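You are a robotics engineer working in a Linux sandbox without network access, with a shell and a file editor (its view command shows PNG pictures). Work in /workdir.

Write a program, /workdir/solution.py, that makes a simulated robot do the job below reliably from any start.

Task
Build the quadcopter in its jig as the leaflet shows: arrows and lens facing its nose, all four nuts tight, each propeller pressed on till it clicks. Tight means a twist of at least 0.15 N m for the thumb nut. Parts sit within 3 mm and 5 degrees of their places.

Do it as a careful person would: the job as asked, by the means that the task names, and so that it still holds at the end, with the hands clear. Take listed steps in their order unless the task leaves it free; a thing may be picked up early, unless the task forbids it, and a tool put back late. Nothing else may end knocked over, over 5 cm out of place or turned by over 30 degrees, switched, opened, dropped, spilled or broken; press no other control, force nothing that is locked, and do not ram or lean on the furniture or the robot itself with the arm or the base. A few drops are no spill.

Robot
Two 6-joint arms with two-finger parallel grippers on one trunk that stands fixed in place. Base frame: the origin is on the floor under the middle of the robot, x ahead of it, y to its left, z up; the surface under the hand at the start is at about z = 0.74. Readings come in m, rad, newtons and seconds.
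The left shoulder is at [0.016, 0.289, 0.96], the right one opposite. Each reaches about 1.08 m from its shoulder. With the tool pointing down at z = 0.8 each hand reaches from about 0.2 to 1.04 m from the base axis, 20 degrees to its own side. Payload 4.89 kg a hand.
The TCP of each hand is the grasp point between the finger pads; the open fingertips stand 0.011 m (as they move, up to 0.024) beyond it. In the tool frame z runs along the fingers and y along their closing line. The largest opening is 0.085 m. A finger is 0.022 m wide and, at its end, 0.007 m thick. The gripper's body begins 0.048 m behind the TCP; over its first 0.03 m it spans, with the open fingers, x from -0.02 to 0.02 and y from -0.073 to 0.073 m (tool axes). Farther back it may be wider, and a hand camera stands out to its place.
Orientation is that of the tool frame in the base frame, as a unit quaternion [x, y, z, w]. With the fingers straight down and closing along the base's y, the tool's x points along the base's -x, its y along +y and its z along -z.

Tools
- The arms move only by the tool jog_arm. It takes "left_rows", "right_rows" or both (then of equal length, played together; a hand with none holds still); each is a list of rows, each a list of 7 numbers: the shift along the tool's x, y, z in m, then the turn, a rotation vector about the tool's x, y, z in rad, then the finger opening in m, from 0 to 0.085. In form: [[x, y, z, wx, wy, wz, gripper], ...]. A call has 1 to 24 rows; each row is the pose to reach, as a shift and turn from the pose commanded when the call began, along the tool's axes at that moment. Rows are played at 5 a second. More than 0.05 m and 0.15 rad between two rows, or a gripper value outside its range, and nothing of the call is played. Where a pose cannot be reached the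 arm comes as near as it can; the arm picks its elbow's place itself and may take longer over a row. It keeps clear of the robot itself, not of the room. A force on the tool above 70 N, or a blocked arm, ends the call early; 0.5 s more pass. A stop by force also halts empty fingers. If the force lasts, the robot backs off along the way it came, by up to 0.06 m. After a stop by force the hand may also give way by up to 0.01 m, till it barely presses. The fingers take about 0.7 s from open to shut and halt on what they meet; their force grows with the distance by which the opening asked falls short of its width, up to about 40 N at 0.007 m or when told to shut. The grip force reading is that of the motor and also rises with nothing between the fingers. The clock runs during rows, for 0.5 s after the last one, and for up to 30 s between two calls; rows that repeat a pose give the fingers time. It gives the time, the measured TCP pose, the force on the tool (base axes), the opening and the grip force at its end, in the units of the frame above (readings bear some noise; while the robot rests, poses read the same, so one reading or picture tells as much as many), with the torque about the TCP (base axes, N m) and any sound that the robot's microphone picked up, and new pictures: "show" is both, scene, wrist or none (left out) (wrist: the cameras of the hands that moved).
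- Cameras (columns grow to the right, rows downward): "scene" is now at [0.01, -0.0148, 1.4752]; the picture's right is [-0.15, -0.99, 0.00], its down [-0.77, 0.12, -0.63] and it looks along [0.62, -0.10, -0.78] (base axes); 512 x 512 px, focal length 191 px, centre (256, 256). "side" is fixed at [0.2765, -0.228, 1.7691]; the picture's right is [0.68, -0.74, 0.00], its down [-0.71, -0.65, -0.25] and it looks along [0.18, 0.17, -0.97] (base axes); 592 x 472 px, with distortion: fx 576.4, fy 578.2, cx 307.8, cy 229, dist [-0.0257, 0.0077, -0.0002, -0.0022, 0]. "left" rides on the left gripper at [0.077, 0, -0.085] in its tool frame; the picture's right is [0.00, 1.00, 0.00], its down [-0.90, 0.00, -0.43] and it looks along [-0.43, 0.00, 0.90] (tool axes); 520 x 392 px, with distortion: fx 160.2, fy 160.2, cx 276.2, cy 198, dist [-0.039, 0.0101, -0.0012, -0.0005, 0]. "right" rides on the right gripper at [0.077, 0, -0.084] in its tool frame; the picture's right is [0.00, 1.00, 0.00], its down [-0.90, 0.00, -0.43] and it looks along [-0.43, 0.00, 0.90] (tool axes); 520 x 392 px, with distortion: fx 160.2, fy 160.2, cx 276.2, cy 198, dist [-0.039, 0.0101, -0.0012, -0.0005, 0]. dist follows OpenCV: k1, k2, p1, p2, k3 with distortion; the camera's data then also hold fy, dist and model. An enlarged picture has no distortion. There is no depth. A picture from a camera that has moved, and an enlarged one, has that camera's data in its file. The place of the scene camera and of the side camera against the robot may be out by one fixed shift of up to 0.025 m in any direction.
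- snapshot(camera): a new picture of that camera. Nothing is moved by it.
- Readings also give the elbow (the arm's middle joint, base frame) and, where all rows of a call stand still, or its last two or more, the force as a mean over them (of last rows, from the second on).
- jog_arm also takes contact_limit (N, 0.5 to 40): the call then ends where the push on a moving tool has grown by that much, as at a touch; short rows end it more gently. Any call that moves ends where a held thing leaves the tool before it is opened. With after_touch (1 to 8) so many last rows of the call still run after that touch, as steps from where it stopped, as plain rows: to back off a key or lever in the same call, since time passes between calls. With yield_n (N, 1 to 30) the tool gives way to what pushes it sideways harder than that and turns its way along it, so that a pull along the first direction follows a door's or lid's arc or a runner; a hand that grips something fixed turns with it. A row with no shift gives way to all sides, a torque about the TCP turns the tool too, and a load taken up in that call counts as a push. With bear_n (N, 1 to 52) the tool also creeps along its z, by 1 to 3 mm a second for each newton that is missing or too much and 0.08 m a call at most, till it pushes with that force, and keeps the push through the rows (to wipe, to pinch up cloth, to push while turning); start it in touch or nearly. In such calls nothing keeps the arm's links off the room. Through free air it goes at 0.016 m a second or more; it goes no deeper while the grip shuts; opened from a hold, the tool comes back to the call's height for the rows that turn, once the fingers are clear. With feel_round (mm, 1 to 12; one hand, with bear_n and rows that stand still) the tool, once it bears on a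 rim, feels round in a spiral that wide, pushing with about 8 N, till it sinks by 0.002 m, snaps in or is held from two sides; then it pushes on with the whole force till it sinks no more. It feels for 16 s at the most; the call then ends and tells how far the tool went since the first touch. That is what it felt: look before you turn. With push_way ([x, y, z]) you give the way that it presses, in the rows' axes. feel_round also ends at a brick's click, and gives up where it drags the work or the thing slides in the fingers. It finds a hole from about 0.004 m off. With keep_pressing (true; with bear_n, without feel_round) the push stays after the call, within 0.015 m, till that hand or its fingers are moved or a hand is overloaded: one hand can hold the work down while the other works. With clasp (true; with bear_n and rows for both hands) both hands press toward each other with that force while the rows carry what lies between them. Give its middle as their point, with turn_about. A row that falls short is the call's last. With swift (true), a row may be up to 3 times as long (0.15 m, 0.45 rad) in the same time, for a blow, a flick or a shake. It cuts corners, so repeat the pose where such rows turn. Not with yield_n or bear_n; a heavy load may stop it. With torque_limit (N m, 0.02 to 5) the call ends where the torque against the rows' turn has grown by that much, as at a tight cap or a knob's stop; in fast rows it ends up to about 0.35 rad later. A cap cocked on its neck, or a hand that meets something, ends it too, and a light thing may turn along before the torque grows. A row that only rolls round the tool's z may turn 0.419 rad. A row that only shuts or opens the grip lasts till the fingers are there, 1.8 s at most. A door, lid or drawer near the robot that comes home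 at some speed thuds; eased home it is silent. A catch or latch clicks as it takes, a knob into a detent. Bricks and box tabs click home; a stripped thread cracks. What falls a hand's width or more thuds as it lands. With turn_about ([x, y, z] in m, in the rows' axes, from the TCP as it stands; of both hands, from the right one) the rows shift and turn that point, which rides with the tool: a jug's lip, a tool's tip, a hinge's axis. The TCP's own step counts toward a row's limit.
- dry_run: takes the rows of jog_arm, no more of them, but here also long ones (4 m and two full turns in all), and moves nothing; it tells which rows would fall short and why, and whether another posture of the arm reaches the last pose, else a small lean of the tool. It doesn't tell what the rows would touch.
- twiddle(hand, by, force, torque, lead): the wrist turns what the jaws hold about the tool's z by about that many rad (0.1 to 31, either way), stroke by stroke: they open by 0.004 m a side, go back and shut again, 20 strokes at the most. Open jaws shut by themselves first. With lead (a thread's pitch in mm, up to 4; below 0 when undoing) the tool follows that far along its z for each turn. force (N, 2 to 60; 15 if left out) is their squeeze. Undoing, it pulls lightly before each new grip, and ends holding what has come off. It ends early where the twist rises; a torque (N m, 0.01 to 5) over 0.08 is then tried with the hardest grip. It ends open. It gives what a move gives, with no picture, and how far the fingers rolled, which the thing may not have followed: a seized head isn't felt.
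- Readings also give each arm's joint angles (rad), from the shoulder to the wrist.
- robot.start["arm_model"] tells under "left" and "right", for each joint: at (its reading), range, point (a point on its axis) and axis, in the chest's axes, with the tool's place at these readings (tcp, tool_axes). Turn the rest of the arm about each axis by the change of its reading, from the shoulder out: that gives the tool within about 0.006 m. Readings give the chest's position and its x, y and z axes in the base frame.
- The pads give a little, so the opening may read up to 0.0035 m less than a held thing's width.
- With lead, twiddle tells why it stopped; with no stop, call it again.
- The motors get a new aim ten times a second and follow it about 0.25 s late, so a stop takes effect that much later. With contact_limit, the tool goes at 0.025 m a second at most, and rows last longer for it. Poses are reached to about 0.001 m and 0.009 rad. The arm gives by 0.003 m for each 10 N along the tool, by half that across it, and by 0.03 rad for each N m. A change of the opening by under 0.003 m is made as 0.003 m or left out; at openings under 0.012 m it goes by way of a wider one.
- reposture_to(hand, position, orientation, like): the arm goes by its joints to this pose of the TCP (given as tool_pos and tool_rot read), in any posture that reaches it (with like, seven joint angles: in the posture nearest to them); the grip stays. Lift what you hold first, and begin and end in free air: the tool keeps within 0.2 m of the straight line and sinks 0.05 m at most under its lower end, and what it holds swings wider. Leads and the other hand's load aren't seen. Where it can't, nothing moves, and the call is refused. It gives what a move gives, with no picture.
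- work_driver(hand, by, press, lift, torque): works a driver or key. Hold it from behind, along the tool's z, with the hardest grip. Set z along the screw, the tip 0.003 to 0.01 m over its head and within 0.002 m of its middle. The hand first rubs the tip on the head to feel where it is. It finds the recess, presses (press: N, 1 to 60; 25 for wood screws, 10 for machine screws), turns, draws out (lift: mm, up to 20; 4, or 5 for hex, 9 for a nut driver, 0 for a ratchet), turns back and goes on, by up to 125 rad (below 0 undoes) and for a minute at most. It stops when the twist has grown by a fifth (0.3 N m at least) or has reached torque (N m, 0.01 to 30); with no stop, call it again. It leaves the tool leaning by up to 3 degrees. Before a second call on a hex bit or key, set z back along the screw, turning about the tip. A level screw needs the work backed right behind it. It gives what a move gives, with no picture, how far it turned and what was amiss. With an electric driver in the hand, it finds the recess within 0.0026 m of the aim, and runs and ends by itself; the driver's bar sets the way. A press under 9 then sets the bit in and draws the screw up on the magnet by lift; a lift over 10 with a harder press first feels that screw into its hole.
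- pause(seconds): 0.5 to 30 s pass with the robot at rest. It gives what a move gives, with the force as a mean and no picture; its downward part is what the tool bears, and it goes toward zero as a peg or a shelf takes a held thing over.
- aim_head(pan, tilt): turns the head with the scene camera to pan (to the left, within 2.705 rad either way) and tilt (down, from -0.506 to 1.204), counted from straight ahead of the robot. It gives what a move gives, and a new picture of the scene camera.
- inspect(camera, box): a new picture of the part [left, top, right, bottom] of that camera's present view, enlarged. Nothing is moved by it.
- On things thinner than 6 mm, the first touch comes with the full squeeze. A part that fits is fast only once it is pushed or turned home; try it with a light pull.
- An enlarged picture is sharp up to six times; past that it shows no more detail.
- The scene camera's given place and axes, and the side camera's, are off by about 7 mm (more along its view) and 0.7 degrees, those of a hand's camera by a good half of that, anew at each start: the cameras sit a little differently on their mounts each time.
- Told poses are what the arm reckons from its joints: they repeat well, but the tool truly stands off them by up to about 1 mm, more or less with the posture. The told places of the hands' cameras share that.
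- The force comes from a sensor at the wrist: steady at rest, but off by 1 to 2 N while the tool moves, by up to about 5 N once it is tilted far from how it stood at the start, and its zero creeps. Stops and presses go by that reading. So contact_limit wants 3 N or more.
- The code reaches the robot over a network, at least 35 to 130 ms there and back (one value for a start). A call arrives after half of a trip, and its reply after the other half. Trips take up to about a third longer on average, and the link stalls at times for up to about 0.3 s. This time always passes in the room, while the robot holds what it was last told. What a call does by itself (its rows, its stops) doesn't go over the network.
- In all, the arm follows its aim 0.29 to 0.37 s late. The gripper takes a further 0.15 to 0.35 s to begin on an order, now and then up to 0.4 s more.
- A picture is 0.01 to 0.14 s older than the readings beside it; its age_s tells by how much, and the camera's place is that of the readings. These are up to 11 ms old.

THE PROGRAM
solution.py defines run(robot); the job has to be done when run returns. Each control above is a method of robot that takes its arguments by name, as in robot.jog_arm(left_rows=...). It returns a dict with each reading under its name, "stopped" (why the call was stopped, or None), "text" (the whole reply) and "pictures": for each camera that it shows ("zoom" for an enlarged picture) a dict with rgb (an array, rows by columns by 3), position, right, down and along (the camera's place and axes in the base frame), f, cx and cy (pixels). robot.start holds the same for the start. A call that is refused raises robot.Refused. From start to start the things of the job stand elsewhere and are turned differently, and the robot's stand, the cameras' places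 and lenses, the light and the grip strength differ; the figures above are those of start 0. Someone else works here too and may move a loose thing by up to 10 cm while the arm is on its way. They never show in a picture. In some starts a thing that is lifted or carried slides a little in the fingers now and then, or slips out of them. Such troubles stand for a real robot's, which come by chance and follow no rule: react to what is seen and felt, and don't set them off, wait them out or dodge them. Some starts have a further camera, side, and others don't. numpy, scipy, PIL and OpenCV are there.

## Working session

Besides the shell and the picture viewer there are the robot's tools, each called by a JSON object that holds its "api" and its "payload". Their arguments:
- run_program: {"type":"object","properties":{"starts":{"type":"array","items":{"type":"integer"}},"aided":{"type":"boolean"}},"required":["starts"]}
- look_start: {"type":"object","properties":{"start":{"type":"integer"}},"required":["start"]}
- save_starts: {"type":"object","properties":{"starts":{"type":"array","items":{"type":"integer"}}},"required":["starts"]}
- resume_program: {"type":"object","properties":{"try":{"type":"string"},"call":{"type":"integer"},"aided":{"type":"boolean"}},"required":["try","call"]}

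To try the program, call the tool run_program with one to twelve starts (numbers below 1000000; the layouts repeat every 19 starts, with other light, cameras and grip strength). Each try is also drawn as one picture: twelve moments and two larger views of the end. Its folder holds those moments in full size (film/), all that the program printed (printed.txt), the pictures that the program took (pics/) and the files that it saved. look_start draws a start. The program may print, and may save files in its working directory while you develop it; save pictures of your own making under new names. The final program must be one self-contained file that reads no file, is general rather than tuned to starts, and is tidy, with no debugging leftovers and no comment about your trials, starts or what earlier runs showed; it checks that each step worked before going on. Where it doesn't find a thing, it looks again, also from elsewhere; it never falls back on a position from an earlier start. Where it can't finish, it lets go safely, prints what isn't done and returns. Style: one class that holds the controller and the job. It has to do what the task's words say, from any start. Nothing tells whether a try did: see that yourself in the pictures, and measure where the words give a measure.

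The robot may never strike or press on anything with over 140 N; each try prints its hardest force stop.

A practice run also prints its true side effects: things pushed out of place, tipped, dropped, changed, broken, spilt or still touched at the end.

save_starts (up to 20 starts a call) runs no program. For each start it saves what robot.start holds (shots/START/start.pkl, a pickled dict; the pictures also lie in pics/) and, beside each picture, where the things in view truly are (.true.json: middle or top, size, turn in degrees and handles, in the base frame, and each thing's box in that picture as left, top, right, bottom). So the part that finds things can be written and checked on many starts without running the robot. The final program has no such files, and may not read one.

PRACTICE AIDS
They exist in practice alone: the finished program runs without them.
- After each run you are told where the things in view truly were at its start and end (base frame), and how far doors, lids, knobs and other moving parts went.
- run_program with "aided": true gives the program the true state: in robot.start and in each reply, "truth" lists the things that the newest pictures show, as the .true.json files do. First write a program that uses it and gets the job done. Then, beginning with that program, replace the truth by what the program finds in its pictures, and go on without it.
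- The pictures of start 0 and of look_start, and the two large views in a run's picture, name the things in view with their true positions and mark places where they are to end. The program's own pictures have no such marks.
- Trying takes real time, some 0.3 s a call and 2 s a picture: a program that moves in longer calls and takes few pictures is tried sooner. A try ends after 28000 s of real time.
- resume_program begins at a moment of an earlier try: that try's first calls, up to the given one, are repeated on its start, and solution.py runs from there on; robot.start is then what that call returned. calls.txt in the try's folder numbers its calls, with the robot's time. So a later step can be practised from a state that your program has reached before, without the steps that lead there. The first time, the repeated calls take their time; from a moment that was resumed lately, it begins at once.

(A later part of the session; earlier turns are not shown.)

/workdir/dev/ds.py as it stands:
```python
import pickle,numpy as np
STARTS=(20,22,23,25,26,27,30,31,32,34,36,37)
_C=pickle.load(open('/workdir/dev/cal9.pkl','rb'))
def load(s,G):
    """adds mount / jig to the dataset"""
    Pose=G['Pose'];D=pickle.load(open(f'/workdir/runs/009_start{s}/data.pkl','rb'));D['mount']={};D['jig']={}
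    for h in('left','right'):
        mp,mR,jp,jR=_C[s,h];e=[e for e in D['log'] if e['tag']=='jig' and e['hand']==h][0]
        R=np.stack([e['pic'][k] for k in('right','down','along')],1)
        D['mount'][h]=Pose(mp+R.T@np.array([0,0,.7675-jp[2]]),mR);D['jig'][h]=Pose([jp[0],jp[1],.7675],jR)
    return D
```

```bash
cd /workdir && sed -n 296,378p src/e_job.py
```

```text
        wanted = list(dict.fromkeys(seat.kind for seat in self.seats if not seat.pose))
        for colour in dict.fromkeys(kind.colours[0] for kind in wanted):
            family, tried = [kind for kind in wanted if kind.colours[0] == colour], []
            while patch := next(self.patches(view, family, tried), None):
                tried.append(patch[0])
                if part := self.identify(*patch):
                    self.loose.append(part)
                    view.explain(part.kind.model, part.pose)
        self.bench.record(view)

    def patches(self, view, family, tried):
        """Patches of colour near the mat that may be parts: their places, and the kinds that fit their size."""
        bench = self.bench
        for place, area in view.blobs([colour for kind in family for colour in kind.colours], bench.mat_level + 0.008):
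            kinds = [kind for kind in family if 0.3 < area / kind.area < 3]
            if (kinds and view.shows(place, 0.012) and np.all(np.abs(place - self.hand.frame.p)[:2] < MAT_SIZE / 2 + 0.18)
                    and not bench.leaflet[tuple(bench.cells(place))]
                    and all(np.linalg.norm(place - other) > 0.004 for other in tried)):
                yield place, kinds

    def identify(self, place, kinds):
        """The new part that a closer picture shows at that place, if any."""
        view = self.look(place, max(0.04, *(kind.model.radius + 0.01 for kind in kinds)))
        for model, pose in self.things():
            view.explain(model, pose)
        part = max((locate(kind, [view], place, *self.floors(kind, place)) for kind in kinds),
                   key=lambda part: part.support + colour_fit(part.kind.model, part.pose, [view], cap=1))
        round_it = view.colours[view.ring(part.kind.model.bodies, part.pose, 3 * MM, 12 * MM) & ~view.behind_hand]
        on_bench = np.isin(round_it, (MAT, WOOD, BLACK, KNOWN)).sum() > 0.55 * len(round_it)
        return part if part.likely and on_bench and not any(part.overlaps(other) for other in self.loose) else None

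    def floors(self, kind, place):
        """The height of the ground there, and the heights at which a part of that kind may rest."""
        floors, frame = self.bench.levels(place, min(kind.model.radius, 0.025)), self.hand.frame
        if kind in RACKED:
            floors.append(self.bench.mat_level + RACK_HEIGHT)
        if np.abs(place - frame.p)[:2].max() < 0.06:
            floors += list(frame.p[2] + np.array([3, 18, 34]) * MM)
        return floors[0], floors

    # ------------------------------------------------------------ taking a part

    def free_sites(self, part):
        reserved = self.racks + [(seat.kind.model, self.hand.frame @ seat.pose_at(seat.height))
                                 for seat in self.seats if not seat.carrier]
        return self.obstacles.free_sites(part.kind.model.radius, part.middle, reserved)

    def plans(self, part, seat):
        """Ways to bring a part to its seat, or else to a better place on the bench, best first."""
        planner = self.planner(without=part)
        plans = planner.to_seat(part, self.hand.frame @ seat.pose_at(seat.height)) if seat else []
        if min((plan.cost for plan in plans), default=np.inf) > 9:
            plans += planner.to_bench(part, self.free_sites(part))
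        return sorted(plans, key=lambda plan: plan.cost)

    def plan(self, part, seat):
        """The best of them that the arm can follow."""
        for plan in self.plans(part, seat)[:24]:
            pick, place = plan.pick, plan.target @ plan.grasp
            approaches = [end.backed(distance) for end in (pick, place) for distance in (STANDOFF / 2, STANDOFF)]
            if (self.obstacles.cost(approaches, hull(plan.opening)).max() < 100
                    and self.in_reach([pick.backed(STANDOFF), pick, place, place.backed(STANDOFF)])):
                return plan
        return None

    def relocate(self, part, views):
        kind = part.kind
        lowest, (ground, any_floor) = part.pose(kind.model.corners)[:, 2].min(), self.floors(kind, part.middle)
        for floors in ([max(lowest, ground)] + [None] * (len(views) > 1), any_floor):
            found = locate(kind, views, part.middle, ground, floors, [part.pose])
            if found.likely and colour_fit(kind.model, found.pose, views[-1:]) > 0.35:
                part.pose, part.colour, part.support, part.lead = found.pose, found.colour, found.support, found.lead
                self.loose = [other for other in self.loose if other is part or not part.overlaps(other)]
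                return
        self.loose.remove(part)
        raise Setback(f"the {kind.name} is no longer where it was")

    def measure(self, part, seat):
        """Looks at a loose part from above, from the side if it leaves a doubt, and from the start of the grasp."""
        hand, kind = self.hand, part.kind
        plans = self.plans(part, seat)
        heading = hand.heading(plans[0].pick) if plans and plans[0].fits else 0.0
        hand.opening = 0.06
```

```bash
cd /workdir && cat src/d_bench.py
```

```text
# ---------------------------------------------------------------- the hand and the bench

MAX_TILT = np.radians(56)


def reach(opening):
    """How far the fingertips stand beyond the TCP at an opening, both in mm."""
    return np.interp(opening, [0, 12, 25, 40, 60, 85], [23.2, 23.7, 23.7, 22.3, 18.8, 11])


@cache
def hand_model(opening):
    """The fingers in the tool frame, at an opening in whole mm."""
    tip, half = reach(opening), opening / 2
    solids = []
    for side in (1, -1):
        solids += [Solid(oblong(22, 7, 0, side * (half + 3.5)), tip - 38, tip, "grey"),
                   Solid(oblong(15, 7, 0, side * (half + 10.5)), tip - 41, tip - 6, "grey"),
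                   Solid(oblong(32, 34, 0, side * (half + 18)), -48, tip - 39, "grey")]
    return Model(solids, 3)


def palm_points():
    palm = Model([Solid(oblong(44, 154), -90, -46, "grey"), Solid(oblong(50, 60, -34), -130, -75, "grey"),
                  Solid(oblong(84, 60, 61), -130, -77, "grey"), Solid(circle(46, sides=12), -290, -92, "grey")], 10)
    return np.concatenate([palm.points, palm.scatter(250)[0]])


PALM = palm_points()


def hull(opening):
    return np.concatenate([hand_model(round(opening / MM)).points, PALM]).astype(np.float32)


class Bench:
    """A map of the bench round the jig in cells of 1 mm: the mat, the leaflet and whatever else was seen."""

    SHAPE = np.array([950, 1300])

    def __init__(self, frame):
        self.origin = frame.p[:2] - [0.4, 0.65]
        self.mat_level = frame.p[2] - MAT_BELOW_FRAME
        self.table_level = self.mat_level - MAT_THICKNESS
        self.seen = np.zeros(self.SHAPE, bool)
        self.colours = np.full(self.SHAPE, KNOWN, np.uint8)
        outline = self.cells(frame(np.c_[oblong(*MAT_SIZE), np.zeros(4)]))[:, ::-1].copy()
        self.mat = cv2.fillConvexPoly(np.zeros(self.SHAPE, np.uint8), outline, 1) > 0
        self.ground = np.where(self.mat, self.mat_level, self.table_level).astype(np.float32)
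        self.leaflet = np.zeros(self.SHAPE, np.float32)

    def cells(self, points):
        return np.clip((np.asarray(points)[..., :2] - self.origin) / MM, 0, self.SHAPE - 1).astype(np.int32)

    def levels(self, point, radius):
        """The heights of the bench round a point, lowest first."""
        cells = self.cells(circle(radius, *point[:2], sides=8))
        return np.unique(self.ground[cells[:, 0], cells[:, 1]]).tolist()

    def record(self, view):
        """Notes what a picture from above shows, except where the hand hides the bench."""
        span = self.cells(view.on_level(np.array([(0, 0), (0, 1), (1, 0), (1, 1)]) * view.size, self.table_level))
        window = tuple(slice(a, b + 1) for a, b in zip(span.min(0), span.max(0)))
        ground = np.stack(np.mgrid[window], -1) * MM + self.origin
        pixels = view.pixels(np.dstack([ground, self.ground[window]]))
        u, v = np.moveaxis(np.clip(np.round(pixels), 0, view.size - 1).astype(int), -1, 0)
        fresh = view.inside(pixels) & ~view.behind_hand[v, u]
        self.colours[window][fresh] = view.colours[v, u][fresh]
        self.seen[window] |= fresh

    def outline_leaflet(self):
        """Large pale things behind the mat are taken as walls that lean back from their foot."""
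        pale = np.isin(self.colours, (GREY, PALE, WHITE)) & ~np.maximum.accumulate(self.mat[::-1].any(1))[::-1, None]
        _, labels, stats, _ = cv2.connectedComponentsWithStats(cv2.morphologyEx(pale.astype(np.uint8), cv2.MORPH_OPEN, disc(3)))
        large = np.flatnonzero(stats[1:, cv2.CC_STAT_AREA] > 600) + 1
        depth = np.cumsum(np.maximum.accumulate(np.isin(labels, large), 0), 0)
        self.leaflet = np.where(depth > 0, self.table_level + np.minimum(0.01 + 2 * MM * depth, 0.27), 0).astype(np.float32)

    def draw(self, things):
        """The heights of known things, given as (model, pose)."""
        tops = np.zeros(self.SHAPE, np.float32)
        for corners in sorted((pose(s.corners) for model, pose in things for s in model.solids), key=lambda c: c[:, 2].max()):
            cv2.fillConvexPoly(tops, cv2.convexHull(self.cells(corners)[:, ::-1].copy()), float(corners[:, 2].max()))
        return tops


class Obstacles:
    """The bench with given things on it, as heights that the hand has to stay above."""

    MARGINS, COSTS = (1, 2, 5, 12), np.array([100, 5, 1.5, 0.4, 8])

    def __init__(self, bench, things):
        self.bench, ground = bench, bench.ground
        solid = np.maximum.reduce([ground, bench.leaflet, bench.draw(things)])
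        strange = cv2.morphologyEx((~np.isin(bench.colours, (MAT, WOOD, KNOWN))).astype(np.uint8), cv2.MORPH_OPEN,
                                   np.ones((4, 4), np.uint8))
        guessed = np.where(bench.seen, strange * (ground + np.where(bench.mat, 0.018, 0.04)), ground + 0.08)
        self.maps = np.stack([cv2.dilate(solid, disc(margin)) for margin in self.MARGINS]
                             + [cv2.dilate(guessed.astype(np.float32), disc(2))], -1)
        self.maps[..., 2:4] += np.where(self.maps[..., 2:4] > bench.mat_level + 0.02, np.float32([0.002, 0.008]), 0)

    def cost(self, poses, points):
        """For each pose of a body of points, how near it comes to things: 100 or more is a collision."""
        costs = []
        for first in range(0, len(poses), 300):
            R = np.array([pose.R for pose in poses[first:first + 300]], np.float32)
            p = np.array([pose.p for pose in poses[first:first + 300]], np.float32)
            world = points @ R.transpose(0, 2, 1) + p[:, None]
            cells = self.bench.cells(world)
            touch = self.maps[cells[..., 0], cells[..., 1]] > world[..., 2:] - 0.4 * MM
            costs.append(touch.any(1) @ self.COSTS)
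        return np.concatenate(costs) if costs else np.zeros(0)

    def dropped(self, model, pose):
        """Where a thing first meets something if it falls straight down."""
        points = pose(model.points)
        cells = self.bench.cells(points)
        return pose.shifted(Z * np.max(self.maps[cells[:, 0], cells[:, 1], 0] - points[:, 2]))

    def free_sites(self, radius, near, reserved):
        """Roomy places for a part of that radius with their costs, best first, none on the reserved things."""
        bench = self.bench
        free = (self.maps[..., [0, 4]].max(-1) < bench.ground + 0.002) & (bench.draw(reserved) == 0)
        room = cv2.distanceTransform(free.astype(np.uint8), cv2.DIST_L2, 5)[::4, ::4] * MM - min(radius, 0.03)
        places = np.dstack([np.stack(np.mgrid[:bench.SHAPE[0]:4, :bench.SHAPE[1]:4], -1) * MM + bench.origin,
                            bench.ground[::4, ::4]])
        off_mat = cv2.distanceTransform((~bench.mat).astype(np.uint8), cv2.DIST_L2, 5)[::4, ::4] * MM
        merit = np.minimum(room, 0.032) - 0.04 * np.linalg.norm(places - near, axis=-1) - 0.2 * off_mat
        merit[(room < 0.004) | (off_mat > 0.12)] = -np.inf
        sites = []
        while len(sites) < 12 and np.isfinite(merit.max()):
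            best = np.unravel_index(np.argmax(merit), merit.shape)
            sites.append((places[best], 150 * (0.032 - merit[best])))
            merit[np.linalg.norm(places - places[best], axis=-1) < 0.04] = -np.inf
        return sites


# ---------------------------------------------------------------- grasps

@dataclass
class Plan:
    cost: float
    grip: Grip
    opening: float
    grasp: Pose         # of the tool, from the part
    pick: Pose          # of the tool
    target: Pose        # of the part
    fits: bool          # whether the part goes to its seat, or to a better place on the mat


def split_turn(R):
    """A tool's orientation as its heading about the vertical and its tilt away from straight down."""
    tilt = swing(-Z, R[:, 2])
    return Pose(R=turn(-tilt) @ R @ DOWN).yaw, tilt


@dataclass(eq=False)
class Hand:
    """What is known of one arm and its camera."""
    name: str
    side: int                   # 1 for the left, -1 for the right
    shoulder: np.ndarray
    lens: View                  # its camera's whole picture
    eye: Pose                   # of its camera as told, from the tool
    aim: Pose                   # as last commanded
    opening: float
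    mount: Pose = field(default_factory=Pose)   # of its camera as measured, from eye
    cast: tuple = (0, 0)        # its camera's colour cast
    frame: Pose = None          # the quadcopter's frame as this arm reckons it
    load: "Load" = None

    def bearing(self, point):
        """The hand's heading at that point when its last joint is in the middle of its range."""
        dx, dy = point[:2] - self.shoulder[:2]
        return np.arctan2(dy, dx) + self.side * np.arcsin(min(1, 0.134 / np.hypot(dx, dy)))

    def heading(self, tool):
        """The tool's heading, counted so that the last joint need not pass its end between two of them."""
        return self.bearing(tool.p) + wrap(split_turn(tool.R)[0] - self.bearing(tool.p))

    def line(self, start, goal, step=0.045):
        """Poses one row apart that lead from start to goal."""
        heading, tilt = self.heading(start), split_turn(start.R)[1]
        shift, roll, lean = goal.p - start.p, self.heading(goal) - heading, split_turn(goal.R)[1] - tilt
        count = int(np.ceil(max(np.linalg.norm(shift) / step, (abs(roll) + np.linalg.norm(lean)) / 0.13) - 1e-6))
        return [Pose(start.p + share * shift, turn(tilt + share * lean) @ turn(Z * (heading + share * roll)) @ DOWN)
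                for share in np.arange(1, count + 1) / max(count, 1)]

    def viewpoint(self, point, distance, lean, heading):
        """The tool's pose from which the camera sees the point from that far, and that far off the vertical."""
        camera = upright(point, heading)(distance * np.array([-np.sin(lean), 0, np.cos(lean)]))
        return pointing_down(camera, heading) @ Pose(-self.eye.p)


@dataclass
class Load:
    part: Part
    plan: Plan
    held: Pose          # of the part, from the tool


def turning_grasps(part):
    """Tilted grasps of a part as it lies, each with a cost and a side that it can then be set down to have up."""
    kind, spins = part.kind, [0.0]
    if not kind.symmetry:
        up = part.pose.R[2]
        spins = around(12)[:6] if abs(up[2]) > 0.99 else [np.arctan2(up[1], up[0])]
    across, deep = np.meshgrid(np.arange(-12, 12.5) * MM, np.arange(-4, 18, 0.5) * MM, indexing="ij")
    for spin, grip in itertools.product(spins, kind.grips):
        spun, middle = upright(yaw=spin), grip.patch.mean(0)
        sky = (part.pose @ spun).R[2]
        if abs(sky @ grip.axis) > 0.75:
            continue
        corners, points = kind.model.corners - middle, kind.model.scatter(600)[0] - middle
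        beyond = np.abs(points @ grip.axis) / MM - grip.width / 2
        fingers = hand_model(round(grip.width + 9)).corners - Z * reach(grip.width) * MM
        down = unit(-sky + (sky @ grip.axis) * grip.axis)
        for along in (turn(grip.axis * pitch) @ down for pitch in np.radians(np.arange(-55, 56, 5))):
            R = np.stack([np.cross(grip.axis, along), grip.axis, along], 1)
            tips = across[..., None] * R[:, 0] + deep[..., None] * along
            x, _, z = ((grip.patch - middle) @ R).T
            cover = np.mean((np.abs(x - across[..., None]) < 9.5 * MM) & (z < deep[..., None] - 0.5 * MM), -1)
            x, _, z = (points @ R).T
            in_the_way = z + np.where((beyond > 0.5) & (beyond < 19), -MM, 0.055)
            deepest = np.where(np.abs(x - across[:, :1]) < np.where(beyond > 0.5, 0.013, 0.024), in_the_way, 1).min(1)

            def room(up, tips=tips, fingers=fingers @ R.T, corners=corners):
                return (tips @ up + (fingers @ up).min() - (corners @ up).min()) / MM

            usable = (cover > min(0.3, 0.6 * cover.max())) & (deep < deepest[:, None]) & (room(sky) > 0.9)
            for (up, turns_left), limit in itertools.product(kind.rests, np.radians([55, 50, 40])):
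                askew = max(0, angle_between(along, -up) - limit)
                if askew > (not turns_left) * kind.slack + 1e-6 or (askew < 1e-6 and limit < 0.9):
                    continue
                up = turn(unit(swing(up, -along)) * askew) @ up
                drop = np.maximum(0, 1.2 - room(up))
                costs = np.where(usable & (drop < 4 + 10 * kind.slack),
                                 6 * (1 - np.minimum(cover, 0.9)) + 1.2 * drop + np.hypot(100 * across, 20 * deep), np.inf)
                for k in {np.argmin(costs), np.argmin(costs - np.minimum(room(sky), 5))} if np.isfinite(costs.min()) else ():
                    cost = costs.flat[k] + 20 * turns_left + 12 * askew + 2 * angle_between(along, -up) ** 2
                    for yaw in around(2):
                        grasp = spun @ Pose(middle + tips.reshape(-1, 3)[k], R) @ upright(-Z * reach(grip.width) * MM, yaw)
                        yield cost, grip, grasp, spun.R @ up, drop.flat[k] * MM


class Planner:
    """Chooses where one hand takes a part and where it puts it."""

    def __init__(self, obstacles, hand):
        self.obstacles, self.bearing, self.heading = obstacles, hand.bearing, hand.heading

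    def cost(self, tools, opening):
        """Nearness to things, and awkwardness for the arm, of each of these tool poses."""
        costs = self.obstacles.cost(tools, hull(opening))
        for k in np.flatnonzero(costs < 100):
            tool = tools[k]
            bearing, tilt = self.bearing(tool.p), angle_between(tool.R[:, 2], -Z)
            roll = abs(self.heading(tool) - bearing)
            cramped = max(0, 0.24 - tool.backed(0.25).p[0])
            costs[k] += 0.15 * roll ** 2 + 2 * tilt ** 2 + 60 * cramped + 100 * (roll > 2.95 - 0.3 * tilt or tilt > MAX_TILT)
        return costs

    def openings(self, grip):
        return [((grip.width + 9) * MM, 0.0), ((grip.width + 5) * MM, 2.0)]

    def to_seat(self, part, target):
        """Ways to take the part straight to its seat."""
        kind, plans = part.kind, []
        grip = kind.grips[0]
        for rank, tip in enumerate(kind.tips):
            grasps = [pointing_down((np.array(tip) + Z * reach(grip.width)) * MM, yaw) for yaw in around(kind.headings)]
            targets = [target @ upright(yaw=yaw) for yaw in around(kind.symmetry or kind.headings)]
            picks = [part.pose @ grasp for grasp in grasps]
            for opening, tightness in self.openings(grip):
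                for grasp, pick, pick_cost in zip(grasps, picks, self.cost(picks, opening)):
                    if pick_cost >= 100:
                        continue
                    places = [target @ grasp for target in targets]
                    costs = self.cost(places, opening) + [0.1 * abs(self.heading(p) - self.heading(pick)) for p in places]
                    if costs.min() < 100:
                        plans.append(Plan(pick_cost + tightness + 1.5 * rank + min(costs.min(), 3), grip, opening, grasp,
                                          pick, targets[np.argmin(costs)], True))
        return plans

    def set_down(self, kind, grasp, opening, up, drop, sites, heading):
        """The cost and the part's pose for the best way to let it go with that side up, so far over a site."""
        resting = Pose(R=turn(swing(up, Z)))
        resting.p = -np.r_[resting(kind.model.centre)[:2], resting(kind.model.corners)[:, 2].min() - drop]
        targets = [upright(site, yaw) @ resting for site, _ in sites for yaw in around(16)]
        tools = [target @ grasp for target in targets]
        costs = self.cost(tools, opening) + self.obstacles.cost([t.shifted(Z * MM) for t in targets], kind.model.points)
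        costs += np.repeat([cost for _, cost in sites], 16) + [0.2 * abs(self.heading(tool) - heading) for tool in tools]
        if abs(up[2]) < 0.1:
            ahead = [Pose(t(kind.model.centre), DOWN).turned(Z * np.arctan2(-t.R[1, 2], -t.R[0, 2]), t(kind.model.centre))
                     @ Pose(R=turn(-Y * 0.85)) @ Pose(-Z * 0.028) for t in targets]
            costs += 2 * np.minimum(self.cost(ahead, opening), 15)
        return (costs.min(), targets[np.argmin(costs)]) if targets else (np.inf, None)

    def to_bench(self, part, sites):
        """Ways to move the part to a free place, as near to upright as one move gets it. A few of each sort."""
        options, picks = list(turning_grasps(part)), []
        for grip in part.kind.grips:
            own = [option for option in options if option[1] is grip]
            for opening, tightness in self.openings(grip):
                costs = self.cost([part.pose @ option[2] for option in own], opening)
                picks += [(cost + extra + tightness, opening, *rest) for (cost, *rest), extra in zip(own, costs) if extra < 100]
        plans, tried = [], []
        for cost, opening, grip, grasp, up, drop in sorted(picks, key=lambda pick: pick[0]):
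            pick = part.pose @ grasp
            if len(plans) >= 10 or len(tried) >= 40:
                break
            if any(up @ other > 0.97 and np.linalg.norm(pick.step_to(like)[3:]) < 0.25 + 0.35 * found - 0.2 * (not found)
                   for other, like, found in tried):
                continue
            extra, target = self.set_down(part.kind, grasp, opening, up, drop, sites, self.heading(pick))
            tried.append((up, pick, extra < 100))
            if extra < 100:
                plans.append(Plan(cost + min(extra, 12) + 4, grip, opening, grasp, pick, target, False))
        return plans
```

```bash
cd /workdir && cat src/c_kit.py
```

```text
# ---------------------------------------------------------------- the kit

CORNERS = [(1, 1), (1, -1), (-1, -1), (-1, 1)]
OVERTURNED = Pose(R=turn(X * np.pi))
MAT_SIZE, MAT_THICKNESS, MAT_BELOW_FRAME = np.array([0.306, 0.696]), 14 * MM, 13.5 * MM
MOTOR = 91.7    # mm along an arm, from its hole


def frame_model():
    solids = [Solid(oblong(91.9, 91.9, corner=3), -3, 0, "grey", edges="t"),
              Solid(arrow(25.4, 32.9, 40.7, 5, 13.3), 0, 0, "white"),
              Solid(oblong(14.7, 15.7, -42, corner=0.8), 0, 7.6, "amber", edges="t"),
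              Solid(oblong(22.2, 30, 55.05), 0, 8, "grey", edges="t"),
              Solid(oblong(18.6, 26.4, 55.05), 8, 8, "grey")]
    for quarter in (upright(yaw=yaw) for yaw in around(4)):
        solids += [Solid(circle(2.5, 27, 27, 16), 0, 42.3, "steel", place=quarter, edges="s"),
                   Solid(circle(1.5, 27, 27, 16), 43.3, 43.3, "steel", place=quarter),
                   Solid(circle(1.5, 15.25, 15.25, 12), 0, 21, "steel", place=quarter, edges="s"),
                   Solid(circle(11, 91.95, 91.95), -13.5, -0.2, "grey", place=quarter, edges="t")]
        solids += [Solid(oblong(3.8, 9.9, 48.4, y), -13.5, -0.6, "grey", place=quarter, edges="t") for y in (24, -24)]
    return Model(solids, 1.5)


def arm_model():
    return Model([Solid(oblong(88, 16, 36, corner=1.5), 0, 6, "grey", edges="tb"),
                  Solid(circle(3.1, sides=16), 6, 6, "hole"),
                  Solid(circle(15, MOTOR), 0, 6, "grey", edges="sb"),
                  Solid(circle(12, MOTOR), 6, 11.3, "steel", edges=""),
                  Solid(circle(14, MOTOR), 11.3, 23.6, "steel"),
                  Solid(circle(14, MOTOR), 23.6, 25.6, "steel", top=circle(11.9, MOTOR), edges=""),
                  Solid(circle(2.5, MOTOR, 0, 16), 25.6, 32, "steel", edges="sb"),
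                  Solid(circle(1.5, MOTOR, 0, 12), 33, 33, "steel"),
                  Solid(oblong(9, 16.3, 49.8), 0, 7.8, "white", edges="t")], 1.5)


def board_model(width, block, height, paint):
    k = block / 22
    solids = [Solid(oblong(width, width, corner=2.5), 7.1, 8.7, paint),
              Solid(oblong(block - 0.4, block - 0.4, corner=0.5), 8.7, height, paint, edges="t"),
              Solid(arrow(-8.95 * k, -0.1, 8.95 * k, 5.85 * k, 15.3 * k), height, height, "white")]
    for sx, sy in CORNERS:
        solids += [Solid(circle(1.9, 15.25 * sx, 15.25 * sy, 12), 8.7, 8.7, "hole"),
                   Solid(circle(3.2, 15.25 * sx, 15.25 * sy, 12), 0, 7.1, "leg", edges="sb")]
    return Model(solids)


def camera_model():
    forward = Pose([0, 0, 17 * MM], turn(Y * np.pi / 2))
    return Model([Solid(oblong(17.8, 23.7, corner=1), 0.2, 25.8, "yellow"),
                  Solid(circle(7), 8.9, 17.9, "lens", top=circle(6.5), place=forward)])


def sleeve_model():
    return Model([Solid(circle(6.5), 0.2, 24.8, "red"), Solid(circle(2.9), 24.8, 24.8, "hole"),
                  Solid(circle(2.9), -0.2, -0.2, "hole", place=OVERTURNED)])


def plate_model():
    return Model([Solid(oblong(72, 72, corner=6), 0, 3.1, "grey", edges="t"),
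                  Solid(oblong(17.85, 17.85, corner=1), 3.1, 11, "cream", edges="tb"),
                  Solid(oblong(12.9, 12.9), 11, 11, "cream")]
                 + [Solid(circle(2.9, 27 * sx, 27 * sy, 16), 3.1, 3.1, "hole") for sx, sy in CORNERS])


def nut_model():
    return Model([Solid(circle(9.6), 4, 14, "brass"), Solid(circle(6.4), 0, 4, "brass", edges="sb"),
                  Solid(circle(2.75), 14, 14, "hole"), Solid(circle(2.75), 0, 0, "hole", place=OVERTURNED)])


def propeller_model(paint, sense):
    root = [(7, -4.3), (15, -7.1), (23, -8.6), (32, -7.1), (44, -4.4), (44, 8.1), (32, 8.2), (15, 6.8), (7, 4.3)]
    end = [(44, -4.2), (72, -2.4), (75.5, 0.8), (72, 4.6), (58, 7), (44, 8.1)]
    pitched = Pose([0, 0, 3.3 * MM], turn(X * 0.315 * sense))
    return Model([Solid(circle(7.5), 0, 12, paint, edges="s"),
                  Solid(circle(7.5), 12, 16, paint, top=circle(6.1), edges="ts"),
                  Solid(circle(2.5), 0, 0, "hole", place=OVERTURNED)]
                 + [Solid(np.array(piece)[::sense] * [1, sense], -0.15, 0.15, paint, place=upright(yaw=yaw) @ pitched,
                          edges="tb") for yaw in around(2) for piece in (root, end)], 2)


@dataclass
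class Grip:
    """Two opposite faces that the pads can take: in mm, in the part's frame."""
    axis: np.ndarray
    width: float
    low: tuple
    high: tuple

    @property
    def patch(self):
        """Points midway between the faces, spread over the box from low to high."""
        return np.unique(list(itertools.product(*np.linspace(self.low, self.high, 9).T)), axis=0) * MM


@dataclass(eq=False)
class Kind:
    """A sort of part and how it is handled."""
    name: str
    model: Model
    colours: tuple      # by which it is first spotted
    grips: list         # the first serves for fitting it
    tips: list          # where the fingertips may stand for fitting, best first (mm)
    headings: int       # how many ways round the hand may hold it for fitting
    symmetry: int       # how many ways round it may sit; 0 for any
    rests: list         # the sides that it may have up, each with the turns left to do from there
    guises: list = ()   # moves after which it looks much the same
    slack: float = 0.0  # the tilt from which it falls upright when it is let go

    def resting_side(self, pose):
        """The side that is nearest to being up in that pose, and the turns left to do from there."""
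        if not self.symmetry and abs(pose.R[2, 2]) < 0.7:
            return unit(pose.R[2] * [1, 1, 0]), 1
        return max(self.rests, key=lambda rest: pose.R[2] @ rest[0])

    def turn_between(self, a, b):
        """The angle between two poses, as far as it shows on such a part."""
        if self.symmetry:
            return min(np.linalg.norm(a.step_to(b @ upright(yaw=yaw))[3:]) for yaw in around(self.symmetry))
        angle = angle_between(a.R[:, 2], b.R[:, 2])
        return min(angle, np.pi - angle) if self is SLEEVE else angle

    @cached_property
    def first_turns(self):
        """Orientations from which a search starts: each way of resting, and a spread of others."""
        yaws = around(24 if self.model.radius < 0.04 else 48)
        resting = [turn(Z * yaw) @ turn(swing(up, Z)) for up, _ in self.rests for yaw in yaws]
        return np.concatenate([resting, Rotation.random(500, 0).as_matrix()])

    @cached_property
    def area(self):
        """The area of its outline, as seen from somewhere above."""
        skin = self.model.skin
        return skin.area * np.mean(np.sum(np.maximum(skin.directions @ skin.normals.T, 0) * skin.shows, 1)[:12])


def turns_about(height, *vectors):
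    return [Pose().turned(vector, Z * height * MM) for vector in vectors]


def square_grips(width, z0, z1):
    half = width / 2
    return [Grip(Y, width, (-half, 0, z0), (half, 0, z1)), Grip(X, width, (0, -half, z0), (0, half, z1))]


def board(name, width, block, height, paint, colour):
    return Kind(name, board_model(width, block, height, paint), (colour,),
                square_grips(block, 9, height) + square_grips(width, 7.9, 7.9), [(0, 0, 9.5), (0, 0, 11)], 4, 1,
                FLAT, turns_about(0, *np.outer(around(4)[1:], Z)), 1.36)


def propeller(name, paint, colour, sense):
    return Kind(name, propeller_model(paint, sense), (colour,),
                [Grip(Y, 15, (0, 0, 0), (0, 0, 12)), Grip(Z, 16, (-4, -4, 8), (4, 4, 8))], [(0, 0, 1.5)], 2, 2,
                FLAT, turns_about(3.3, X * np.pi), 1.3)


FLAT = [(Z, 0), (-Z, 2)]
FRAME = Kind("frame", frame_model(), NEUTRAL, [], [], 0, 1, FLAT[:1])
ARM = Kind("motor arm", arm_model(), NEUTRAL,
           [Grip(Y, 16, (37, 0, 0), (59, 0, 6)), Grip(X, 28, (MOTOR, 0, 11.5), (MOTOR, 0, 23.5))],
           [(48, 0, -5), (48, 0, -1), (48, 0, 1.2), (26, 0, 1.2)], 2, 1, FLAT + [(Y, 1), (-Y, 1)], slack=0.6)
ESC = board("speed controller", 41, 22, 15, "green", GREEN)
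CONTROLLER = board("flight controller", 38, 20, 17, "blue", BLUE)
CAMERA = Kind("camera", camera_model(), (YELLOW,),
              [Grip(Y, 24, (-8, 0, 1), (8, 0, 25)), Grip(X, 27, (4.5, -5, 12), (4.5, 5, 22)),
               Grip(Z, 26, (-8, -11, 13), (8, 11, 13))],
              [(0, 0, 12)], 2, 1, FLAT + [(X, 1), (-X, 1), (Y, 1), (-Y, 1), (turn(-Y * 0.85) @ Z, 1)],
              [a @ b for a in turns_about(13, 0 * Z, Z * np.pi) for b in turns_about(13, *np.outer(around(4), X))][1:])
SLEEVE = Kind("sleeve", sleeve_model(), (RED,), [Grip(Y, 13, (0, 0, 1), (0, 0, 24))],
              [(0, 0, 14), (0, 0, 17)], 24, 0, [(Z, 0), (-Z, 0), (X, 1), (-X, 1)])
PLATE = Kind("top plate", plate_model(), NEUTRAL, square_grips(18, 3.5, 11) + square_grips(72, 1.5, 1.5),
             [(0, 0, 3.9), (0, 0, 5.5)], 4, 4, FLAT, slack=1.36)
NUT = Kind("thumb nut", nut_model(), (YELLOW, WHITE), [Grip(Y, 19.4, (0, 0, 4.5), (0, 0, 13.5))],
           [(0, 0, 4)], 24, 0, FLAT + [(X, 1), (-X, 1)], turns_about(9, X * np.pi))
GREEN_PROPELLER = propeller("green propeller", "lime", LIME, -1)
ORANGE_PROPELLER = propeller("orange propeller", "orange", ORANGE, 1)
PROPELLERS = (GREEN_PROPELLER, ORANGE_PROPELLER)
RACKED, RACK_HEIGHT = (ARM, PLATE, *PROPELLERS), 8.5 * MM


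@dataclass(eq=False)
class Seat:
    """A place in the quadcopter. Heights are in mm above the frame's top."""
    name: str
    kind: Kind
    x: float
    y: float
    height: float       # of the part when it is home
    entry: float        # where it meets its post, pin or cradle
    rest: float         # where it comes to rest before it is screwed or pressed home
    yaw: float = 0.0
    carrier: "Seat" = None
    fast: bool = False  # whether its nut has come tight, or its propeller has clicked
    pose: Pose = None   # as measured once the part is there, from the frame

    def pose_at(self, height):
        return upright(np.array([self.x, self.y, height]) * MM, self.yaw)

    def carries(self, pose):
        """Whether a nut or propeller in that pose is on its post or shaft."""
        x, y, height = pose.p / MM
        return (self.rest > self.height and np.hypot(x - self.x, y - self.y) < 3
                and self.height - 4 < height < self.entry - 1 and pose.R[2, 2] > 0.98)

    def holds(self, pose, share=1.0):
        """Whether a part in that pose is home and fast, within a share of the leeway allowed."""
        if self.rest > self.height and not self.fast:
            return False
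        if self.carrier:
            return self.carries(pose)
        home, centre = self.pose_at(self.height), self.kind.model.centre
        return (np.linalg.norm(pose(centre) - home(centre)) < share * 2.6 * MM
                and self.kind.turn_between(pose, home) < share * np.radians(4.5))


def leaflet_steps():
    """All seats, in the order of the leaflet."""
    names = ["front left", "front right", "rear right", "rear left"]
    posts = [(name, 27 * sx, 27 * sy, np.arctan2(sy, sx)) for name, (sx, sy) in zip(names, CORNERS)]
    arms = [Seat(f"{name} arm", ARM, x, y, 0, 43.3, 0, yaw) for name, x, y, yaw in posts]
    return (arms
            + [Seat("speed controller", ESC, 0, 0, 0, 23, 0), Seat("flight controller", CONTROLLER, 0, 0, 8.7, 23, 8.7),
               Seat("camera", CAMERA, 55, 0, 0, 8, 0)]
            + [Seat(f"{name} sleeve", SLEEVE, x, y, 6, 43.3, 6) for name, x, y, _ in posts]
            + [Seat("top plate", PLATE, 0, 0, 31, 43.3, 31)]
            + [Seat(f"{name} nut", NUT, x, y, 34, 43.3, 38.2) for name, x, y, _ in posts]
            + [Seat(f"{name} propeller", kind, 91.85 * np.sign(x), 91.85 * np.sign(y), 25.6, 33, 30.6, yaw, arm)
               for (name, x, y, yaw), kind, arm in zip(posts, PROPELLERS * 2, arms)])


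@dataclass(eq=False)
class Part:
    kind: Kind
    pose: Pose
    colour: float = 1.0     # how well the pictures' colours
    support: float = 1.0    # and edges agree with it
    lead: float = 1.0       # by how much it beats the best other orientation
    tries: int = 0

    @property
    def likely(self):
        return bool(self.colour > 0.42 and self.support > 0.15 and self.colour + self.support > 0.8)

    @property
    def middle(self):
        return self.pose(self.kind.model.centre)

    def overlaps(self, other):
        return np.linalg.norm(self.middle - other.middle) < max(0.011, 0.35 * self.kind.model.radius * (self.kind is other.kind))


def locate(kind, views, guess, ground, floors, known=()):
    """The part of that kind, above the ground, that best explains the pictures round a guess of its middle.

    It is sought resting at each height in floors (None: at any height), and in the known poses.
    """
    model, stereo, found = kind.model, len(views) > 1, []

    def refine(starts):
        colours = [colour_fit(model, pose, views) for pose in starts]
        least = max(colours + [colour for _, colour, _, _ in found]) - 0.35
        for pose in (pose for pose, colour in zip(starts, colours) if colour > least):
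            up, turns_left = kind.resting_side(pose)
            level = pose.turned(swing(pose.R @ up, Z), pose(model.centre))
            for start, twist, bonus in [(pose, 0.08, 0), (level, [0.002, 0.002, 0.05], 0.15 if stereo or turns_left else 0.27)]:
                if angle_between(start.R @ up, pose.R @ up) < 0.45:
                    fitted, support = fit_edges(model, start, views, (1.5, 1, 0.6, 0.4),
                                                leeway([2 * MM, 2 * MM, 2 * MM if stereo else 0.5 * MM], twist))
                    colour = colour_fit(model, fitted, views)
                    sunk = np.clip((ground - fitted(model.corners)[:, 2].min()) / MM - 2, 0, 4)
                    found.append((colour + support + bonus - 0.15 * sunk, colour, support, fitted))
        return max(found, key=lambda entry: entry[0])

    pose = refine([*known, *(pose for floor in floors for pose in
                             search_poses(model, views, guess, kind.first_turns, floor, axial=not kind.symmetry))])[3]
    score, colour, support, pose = refine([pose @ guise for guise in kind.guises])
    rivals = [rival for rival, _, _, other in found if kind.turn_between(pose, other) > 0.6]
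    if kind is SLEEVE and pose.R[2, 2] < 0:
        pose = pose.turned(pose.R[:, 0] * np.pi, pose(model.centre))
    if not kind.symmetry:
        pose = Pose(pose.p, turn(swing(Z, pose.R[:, 2])))
    return Part(kind, pose, colour, support, lead=score - max(rivals, default=0))
```

```bash
cd /workdir && grep -n "def \|^class \|^[A-Z_, ]* = " src/a_geom.py src/b_vision.py | cut -c1-170; cat dev/t_plan.py; cat dev/lib.py
```

```text
src/a_geom.py:15:MM = 1e-3
src/a_geom.py:16:X, Y, Z = np.eye(3)
src/a_geom.py:17:DOWN = np.diag([-1.0, 1.0, -1.0])
src/a_geom.py:22:def turn(vector):
src/a_geom.py:26:def rotvec(matrix):
src/a_geom.py:30:def unit(vector):
src/a_geom.py:34:def angle_between(a, b):
src/a_geom.py:38:def swing(a, b):
src/a_geom.py:46:def wrap(angle):
src/a_geom.py:50:def around(count):
src/a_geom.py:54:class Pose:
src/a_geom.py:57:    def __init__(self, p=(0, 0, 0), R=None):
src/a_geom.py:61:    def __matmul__(self, other):
src/a_geom.py:64:    def __call__(self, points):
src/a_geom.py:67:    def inv(self):
src/a_geom.py:70:    def shifted(self, shift):
src/a_geom.py:73:    def backed(self, distance):
src/a_geom.py:77:    def turned(self, vector, pivot):
src/a_geom.py:78:        R = turn(vector)
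src/a_geom.py:81:    def nudged(self, step):
src/a_geom.py:85:    def step_to(self, other):
src/a_geom.py:89:    def yaw(self):
src/a_geom.py:93:def upright(p=(0, 0, 0), yaw=0.0):
src/a_geom.py:97:def pointing_down(p, yaw=0.0):
src/a_geom.py:103:MAT, WOOD, GREY, RED, ORANGE, YELLOW, LIME, GREEN, BLUE, WHITE, BLACK, PALE, KNOWN = range(13)
src/a_geom.py:104:NEUTRAL = (GREY, PALE, WHITE, BLACK)
src/a_geom.py:105:MAT_CHROMA = np.array([-0.16, 0.08])
src/a_geom.py:108:TRAILS = [(MAT, 0.05, [(-0.15, 0.08), (-0.24, 0.11)]),
src/a_geom.py:119:PAINTS = {"red": {RED: 1, ORANGE: 0.3, BLACK: 0},
src/a_geom.py:134:EVIDENCE = {paint: np.array([{PALE: votes.get(GREY, -1), KNOWN: 0, **votes}.get(colour, -1) for colour in range(KNOWN + 1)],
src/a_geom.py:136:EVIDENCE_TABLE = np.array(list(EVIDENCE.values()))
src/a_geom.py:139:def colour_table():
src/a_geom.py:151:COLOUR_TABLE = colour_table()
src/a_geom.py:154:def chroma(rgb):
src/a_geom.py:159:def disc(radius):
src/a_geom.py:164:def sample(image, pixels):
src/a_geom.py:171:def circle(radius, x=0.0, y=0.0, sides=24):
src/a_geom.py:176:def oblong(length, width, x=0.0, y=0.0, corner=0.0):
src/a_geom.py:185:def mirrored(*half):
src/a_geom.py:190:def arrow(tail, neck, tip, shaft, head):
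src/a_geom.py:194:class Solid:
src/a_geom.py:200:    def __init__(self, outline, z0, z1, paint, top=None, place=None, edges="tsb"):
src/a_geom.py:212:    def segments(self):
src/a_geom.py:222:    def triangles(self):
src/a_geom.py:229:    def covers(self, points):
src/a_geom.py:236:    def hides(self, points, eye):
src/a_geom.py:246:class Model:
src/a_geom.py:249:    def __init__(self, solids, spacing=1.0):
src/a_geom.py:265:    def hidden(self, points, eye):
src/a_geom.py:271:    def visible(self, eye):
src/a_geom.py:278:    def scatter(self, count):
src/a_geom.py:296:    def fine_points(self):
src/a_geom.py:300:    def skin(self):
src/a_geom.py:304:class Skin:
src/a_geom.py:307:    def __init__(self, model):
src/b_vision.py:3:class View:
src/b_vision.py:6:    def __init__(self, picture, mount=None, cast=(0, 0)):
src/b_vision.py:20:    def colours(self):
src/b_vision.py:33:    def pixels(self, points):
src/b_vision.py:37:    def rays(self, pixels):
src/b_vision.py:41:    def on_level(self, pixels, height):
src/b_vision.py:45:    def scale(self, point):
src/b_vision.py:49:    def inside(self, pixels, margin=0):
src/b_vision.py:52:    def shows(self, point, radius):
src/b_vision.py:58:    def blocked(self, points):
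src/b_vision.py:65:    def silhouette(self, solids, pose, margin=0.0):
src/b_vision.py:74:    def ring(self, solids, pose, inner, outer):
src/b_vision.py:77:    def explain(self, model, pose, margin=1.5 * MM):
src/b_vision.py:87:    def blobs(self, colours, height):
src/b_vision.py:98:class ColourMatch:
src/b_vision.py:101:    def __init__(self, view, model):
src/b_vision.py:106:    def __call__(self, centres, turns):
src/b_vision.py:119:def search_poses(model, views, guess, turns, floor=None, axial=False):
src/b_vision.py:151:def colour_fit(model, pose, views, cap=np.inf):
src/b_vision.py:175:class EdgeSearch:
src/b_vision.py:178:    def __init__(self, view, model, pose, spread):
src/b_vision.py:204:    def match(self, expected):
src/b_vision.py:210:    def jacobian(self, origin):
src/b_vision.py:214:def solve_edges(terms, stiffness, away):
src/b_vision.py:228:def leeway(shift, twist, axes=np.eye(3), pivot=np.zeros(3)):
src/b_vision.py:234:def fit_edges(model, prior, views, spreads, stiffness, start=None):
src/b_vision.py:245:def fit_mount(model, pose, views):
from lib import *
frame=upright([.51,-.07,.7675]);bench=Bench(frame);bench.seen[:]=True
st=pickle.load(open('/workdir/shots/0/start.pkl','rb'))
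def mkhand(name,side):
    lens=View(st['pictures'][name]);tool=Pose(st[name+'_tool_pos'],Rotation.from_quat(st[name+'_tool_rot']).as_matrix())
    h=Hand(name,side,np.array(st['arm_model'][name]['point'][0]),lens,tool.inv()@lens.told,tool,.085);h.frame=frame;return h
hand=mkhand('left',1)
def rest(kind,up,xy,yaw,level=bench.mat_level):
    r=Pose(R=turn(swing(up,Z)));r.p=-np.r_[r(kind.model.centre)[:2],r(kind.model.corners)[:,2].min()]
    return upright([*(frame.p[:2]+np.array(xy)*MM),level],yaw)@r
def show(p,kind): return 'cost %.1f w%.0f pick tilt %.0f head %.2f tip %s -> up %s tilt %.0f head %.2f'%(p.cost,p.grip.width,np.degrees(angle_between(p.pick.R[:,2],-Z)),hand.heading(p.pick),p.grasp(Z*reach(p.grip.width)*MM)*1e3,(p.target.R[2].round(1),'gap %.1f'%(1e3*(p.target(kind.model.corners)[:,2].min()-bench.levels(p.target(kind.model.centre),.001)[0]))),np.degrees(angle_between((p.target@p.grasp).R[:,2],-Z)),hand.heading(p.target@p.grasp))
if __name__=='__main__':
  O=Obstacles(bench,[(FRAME.model,frame)]);P=Planner(O,hand)
  for kind,up in [(SLEEVE,X),(NUT,X),(NUT,-Z),(CAMERA,X),(CAMERA,-X),(CAMERA,Y),(CAMERA,-Z),(ESC,-Z),(ARM,Y),(ARM,-Z),(PLATE,-Z),(GREEN_PROPELLER,-Z),(GREEN_PROPELLER,Z),(GREEN_PROPELLER,Y),(ESC,unit(np.array([.96,0,.27]))),(PLATE,Z),(ARM,Z)]:
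    for yaw in (.3,3.4):
        part=Part(kind,rest(kind,up,[0,230],yaw));t=time.time()
        pl=sorted(P.to_bench(part,O.free_sites(kind.model.radius,part.middle,[])),key=lambda p:p.cost)
        print(kind.name,up,'%.1f'%yaw,len(pl),show(pl[0],kind) if pl else None,'%.1fs'%(time.time()-t))
import sys,time,glob;sys.path.insert(0,'/workdir/dev')
import pickle,numpy as np,cv2
from util import save,montage
for _f in sorted(glob.glob('/workdir/src/*.py')): exec(compile(open(_f).read(),_f,'exec'))
np.set_printoptions(linewidth=200,precision=2,suppress=True)
import ds
PAL=np.array([(90,140,170),(200,170,120),(128,128,128),(255,0,0),(255,128,0),(255,255,0),(128,255,0),(0,120,40),(0,0,255),(255,255,255),(0,0,0),(190,190,190),(255,0,255)],np.uint8)
def dsload(s):
    D=ds.load(s,globals());D['cast']={}
    for h in('left','right'):
        e=[e for e in D['log'] if e['tag']=='jig' and e['hand']==h][0]
        D['cast'][h]=np.median(chroma(e['pic']['rgb']).reshape(-1,2),0)-MAT_CHROMA
    D['view']=lambda e:View(e['pic'],D['mount'][e['hand']],D['cast'][e['hand']])
    return D
def overlay(v,items,gam=.8,flip=True):
    im=(255*(v.rgb/255.)**gam).astype(np.uint8).copy()
    for model,pose in items:
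        idx=model.visible(pose.inv()(v.camera.p))
        for p in np.clip(v.pixels(pose(model.points[idx])),-999,999): cv2.circle(im,(int(round(p[0]*16)),int(round(p[1]*16))),14,(255,0,255),-1,cv2.LINE_AA,4)
    return im[::-1,::-1].copy() if flip else im
def small(im,k): return cv2.resize(im,None,fx=k,fy=k,interpolation=cv2.INTER_AREA)
```

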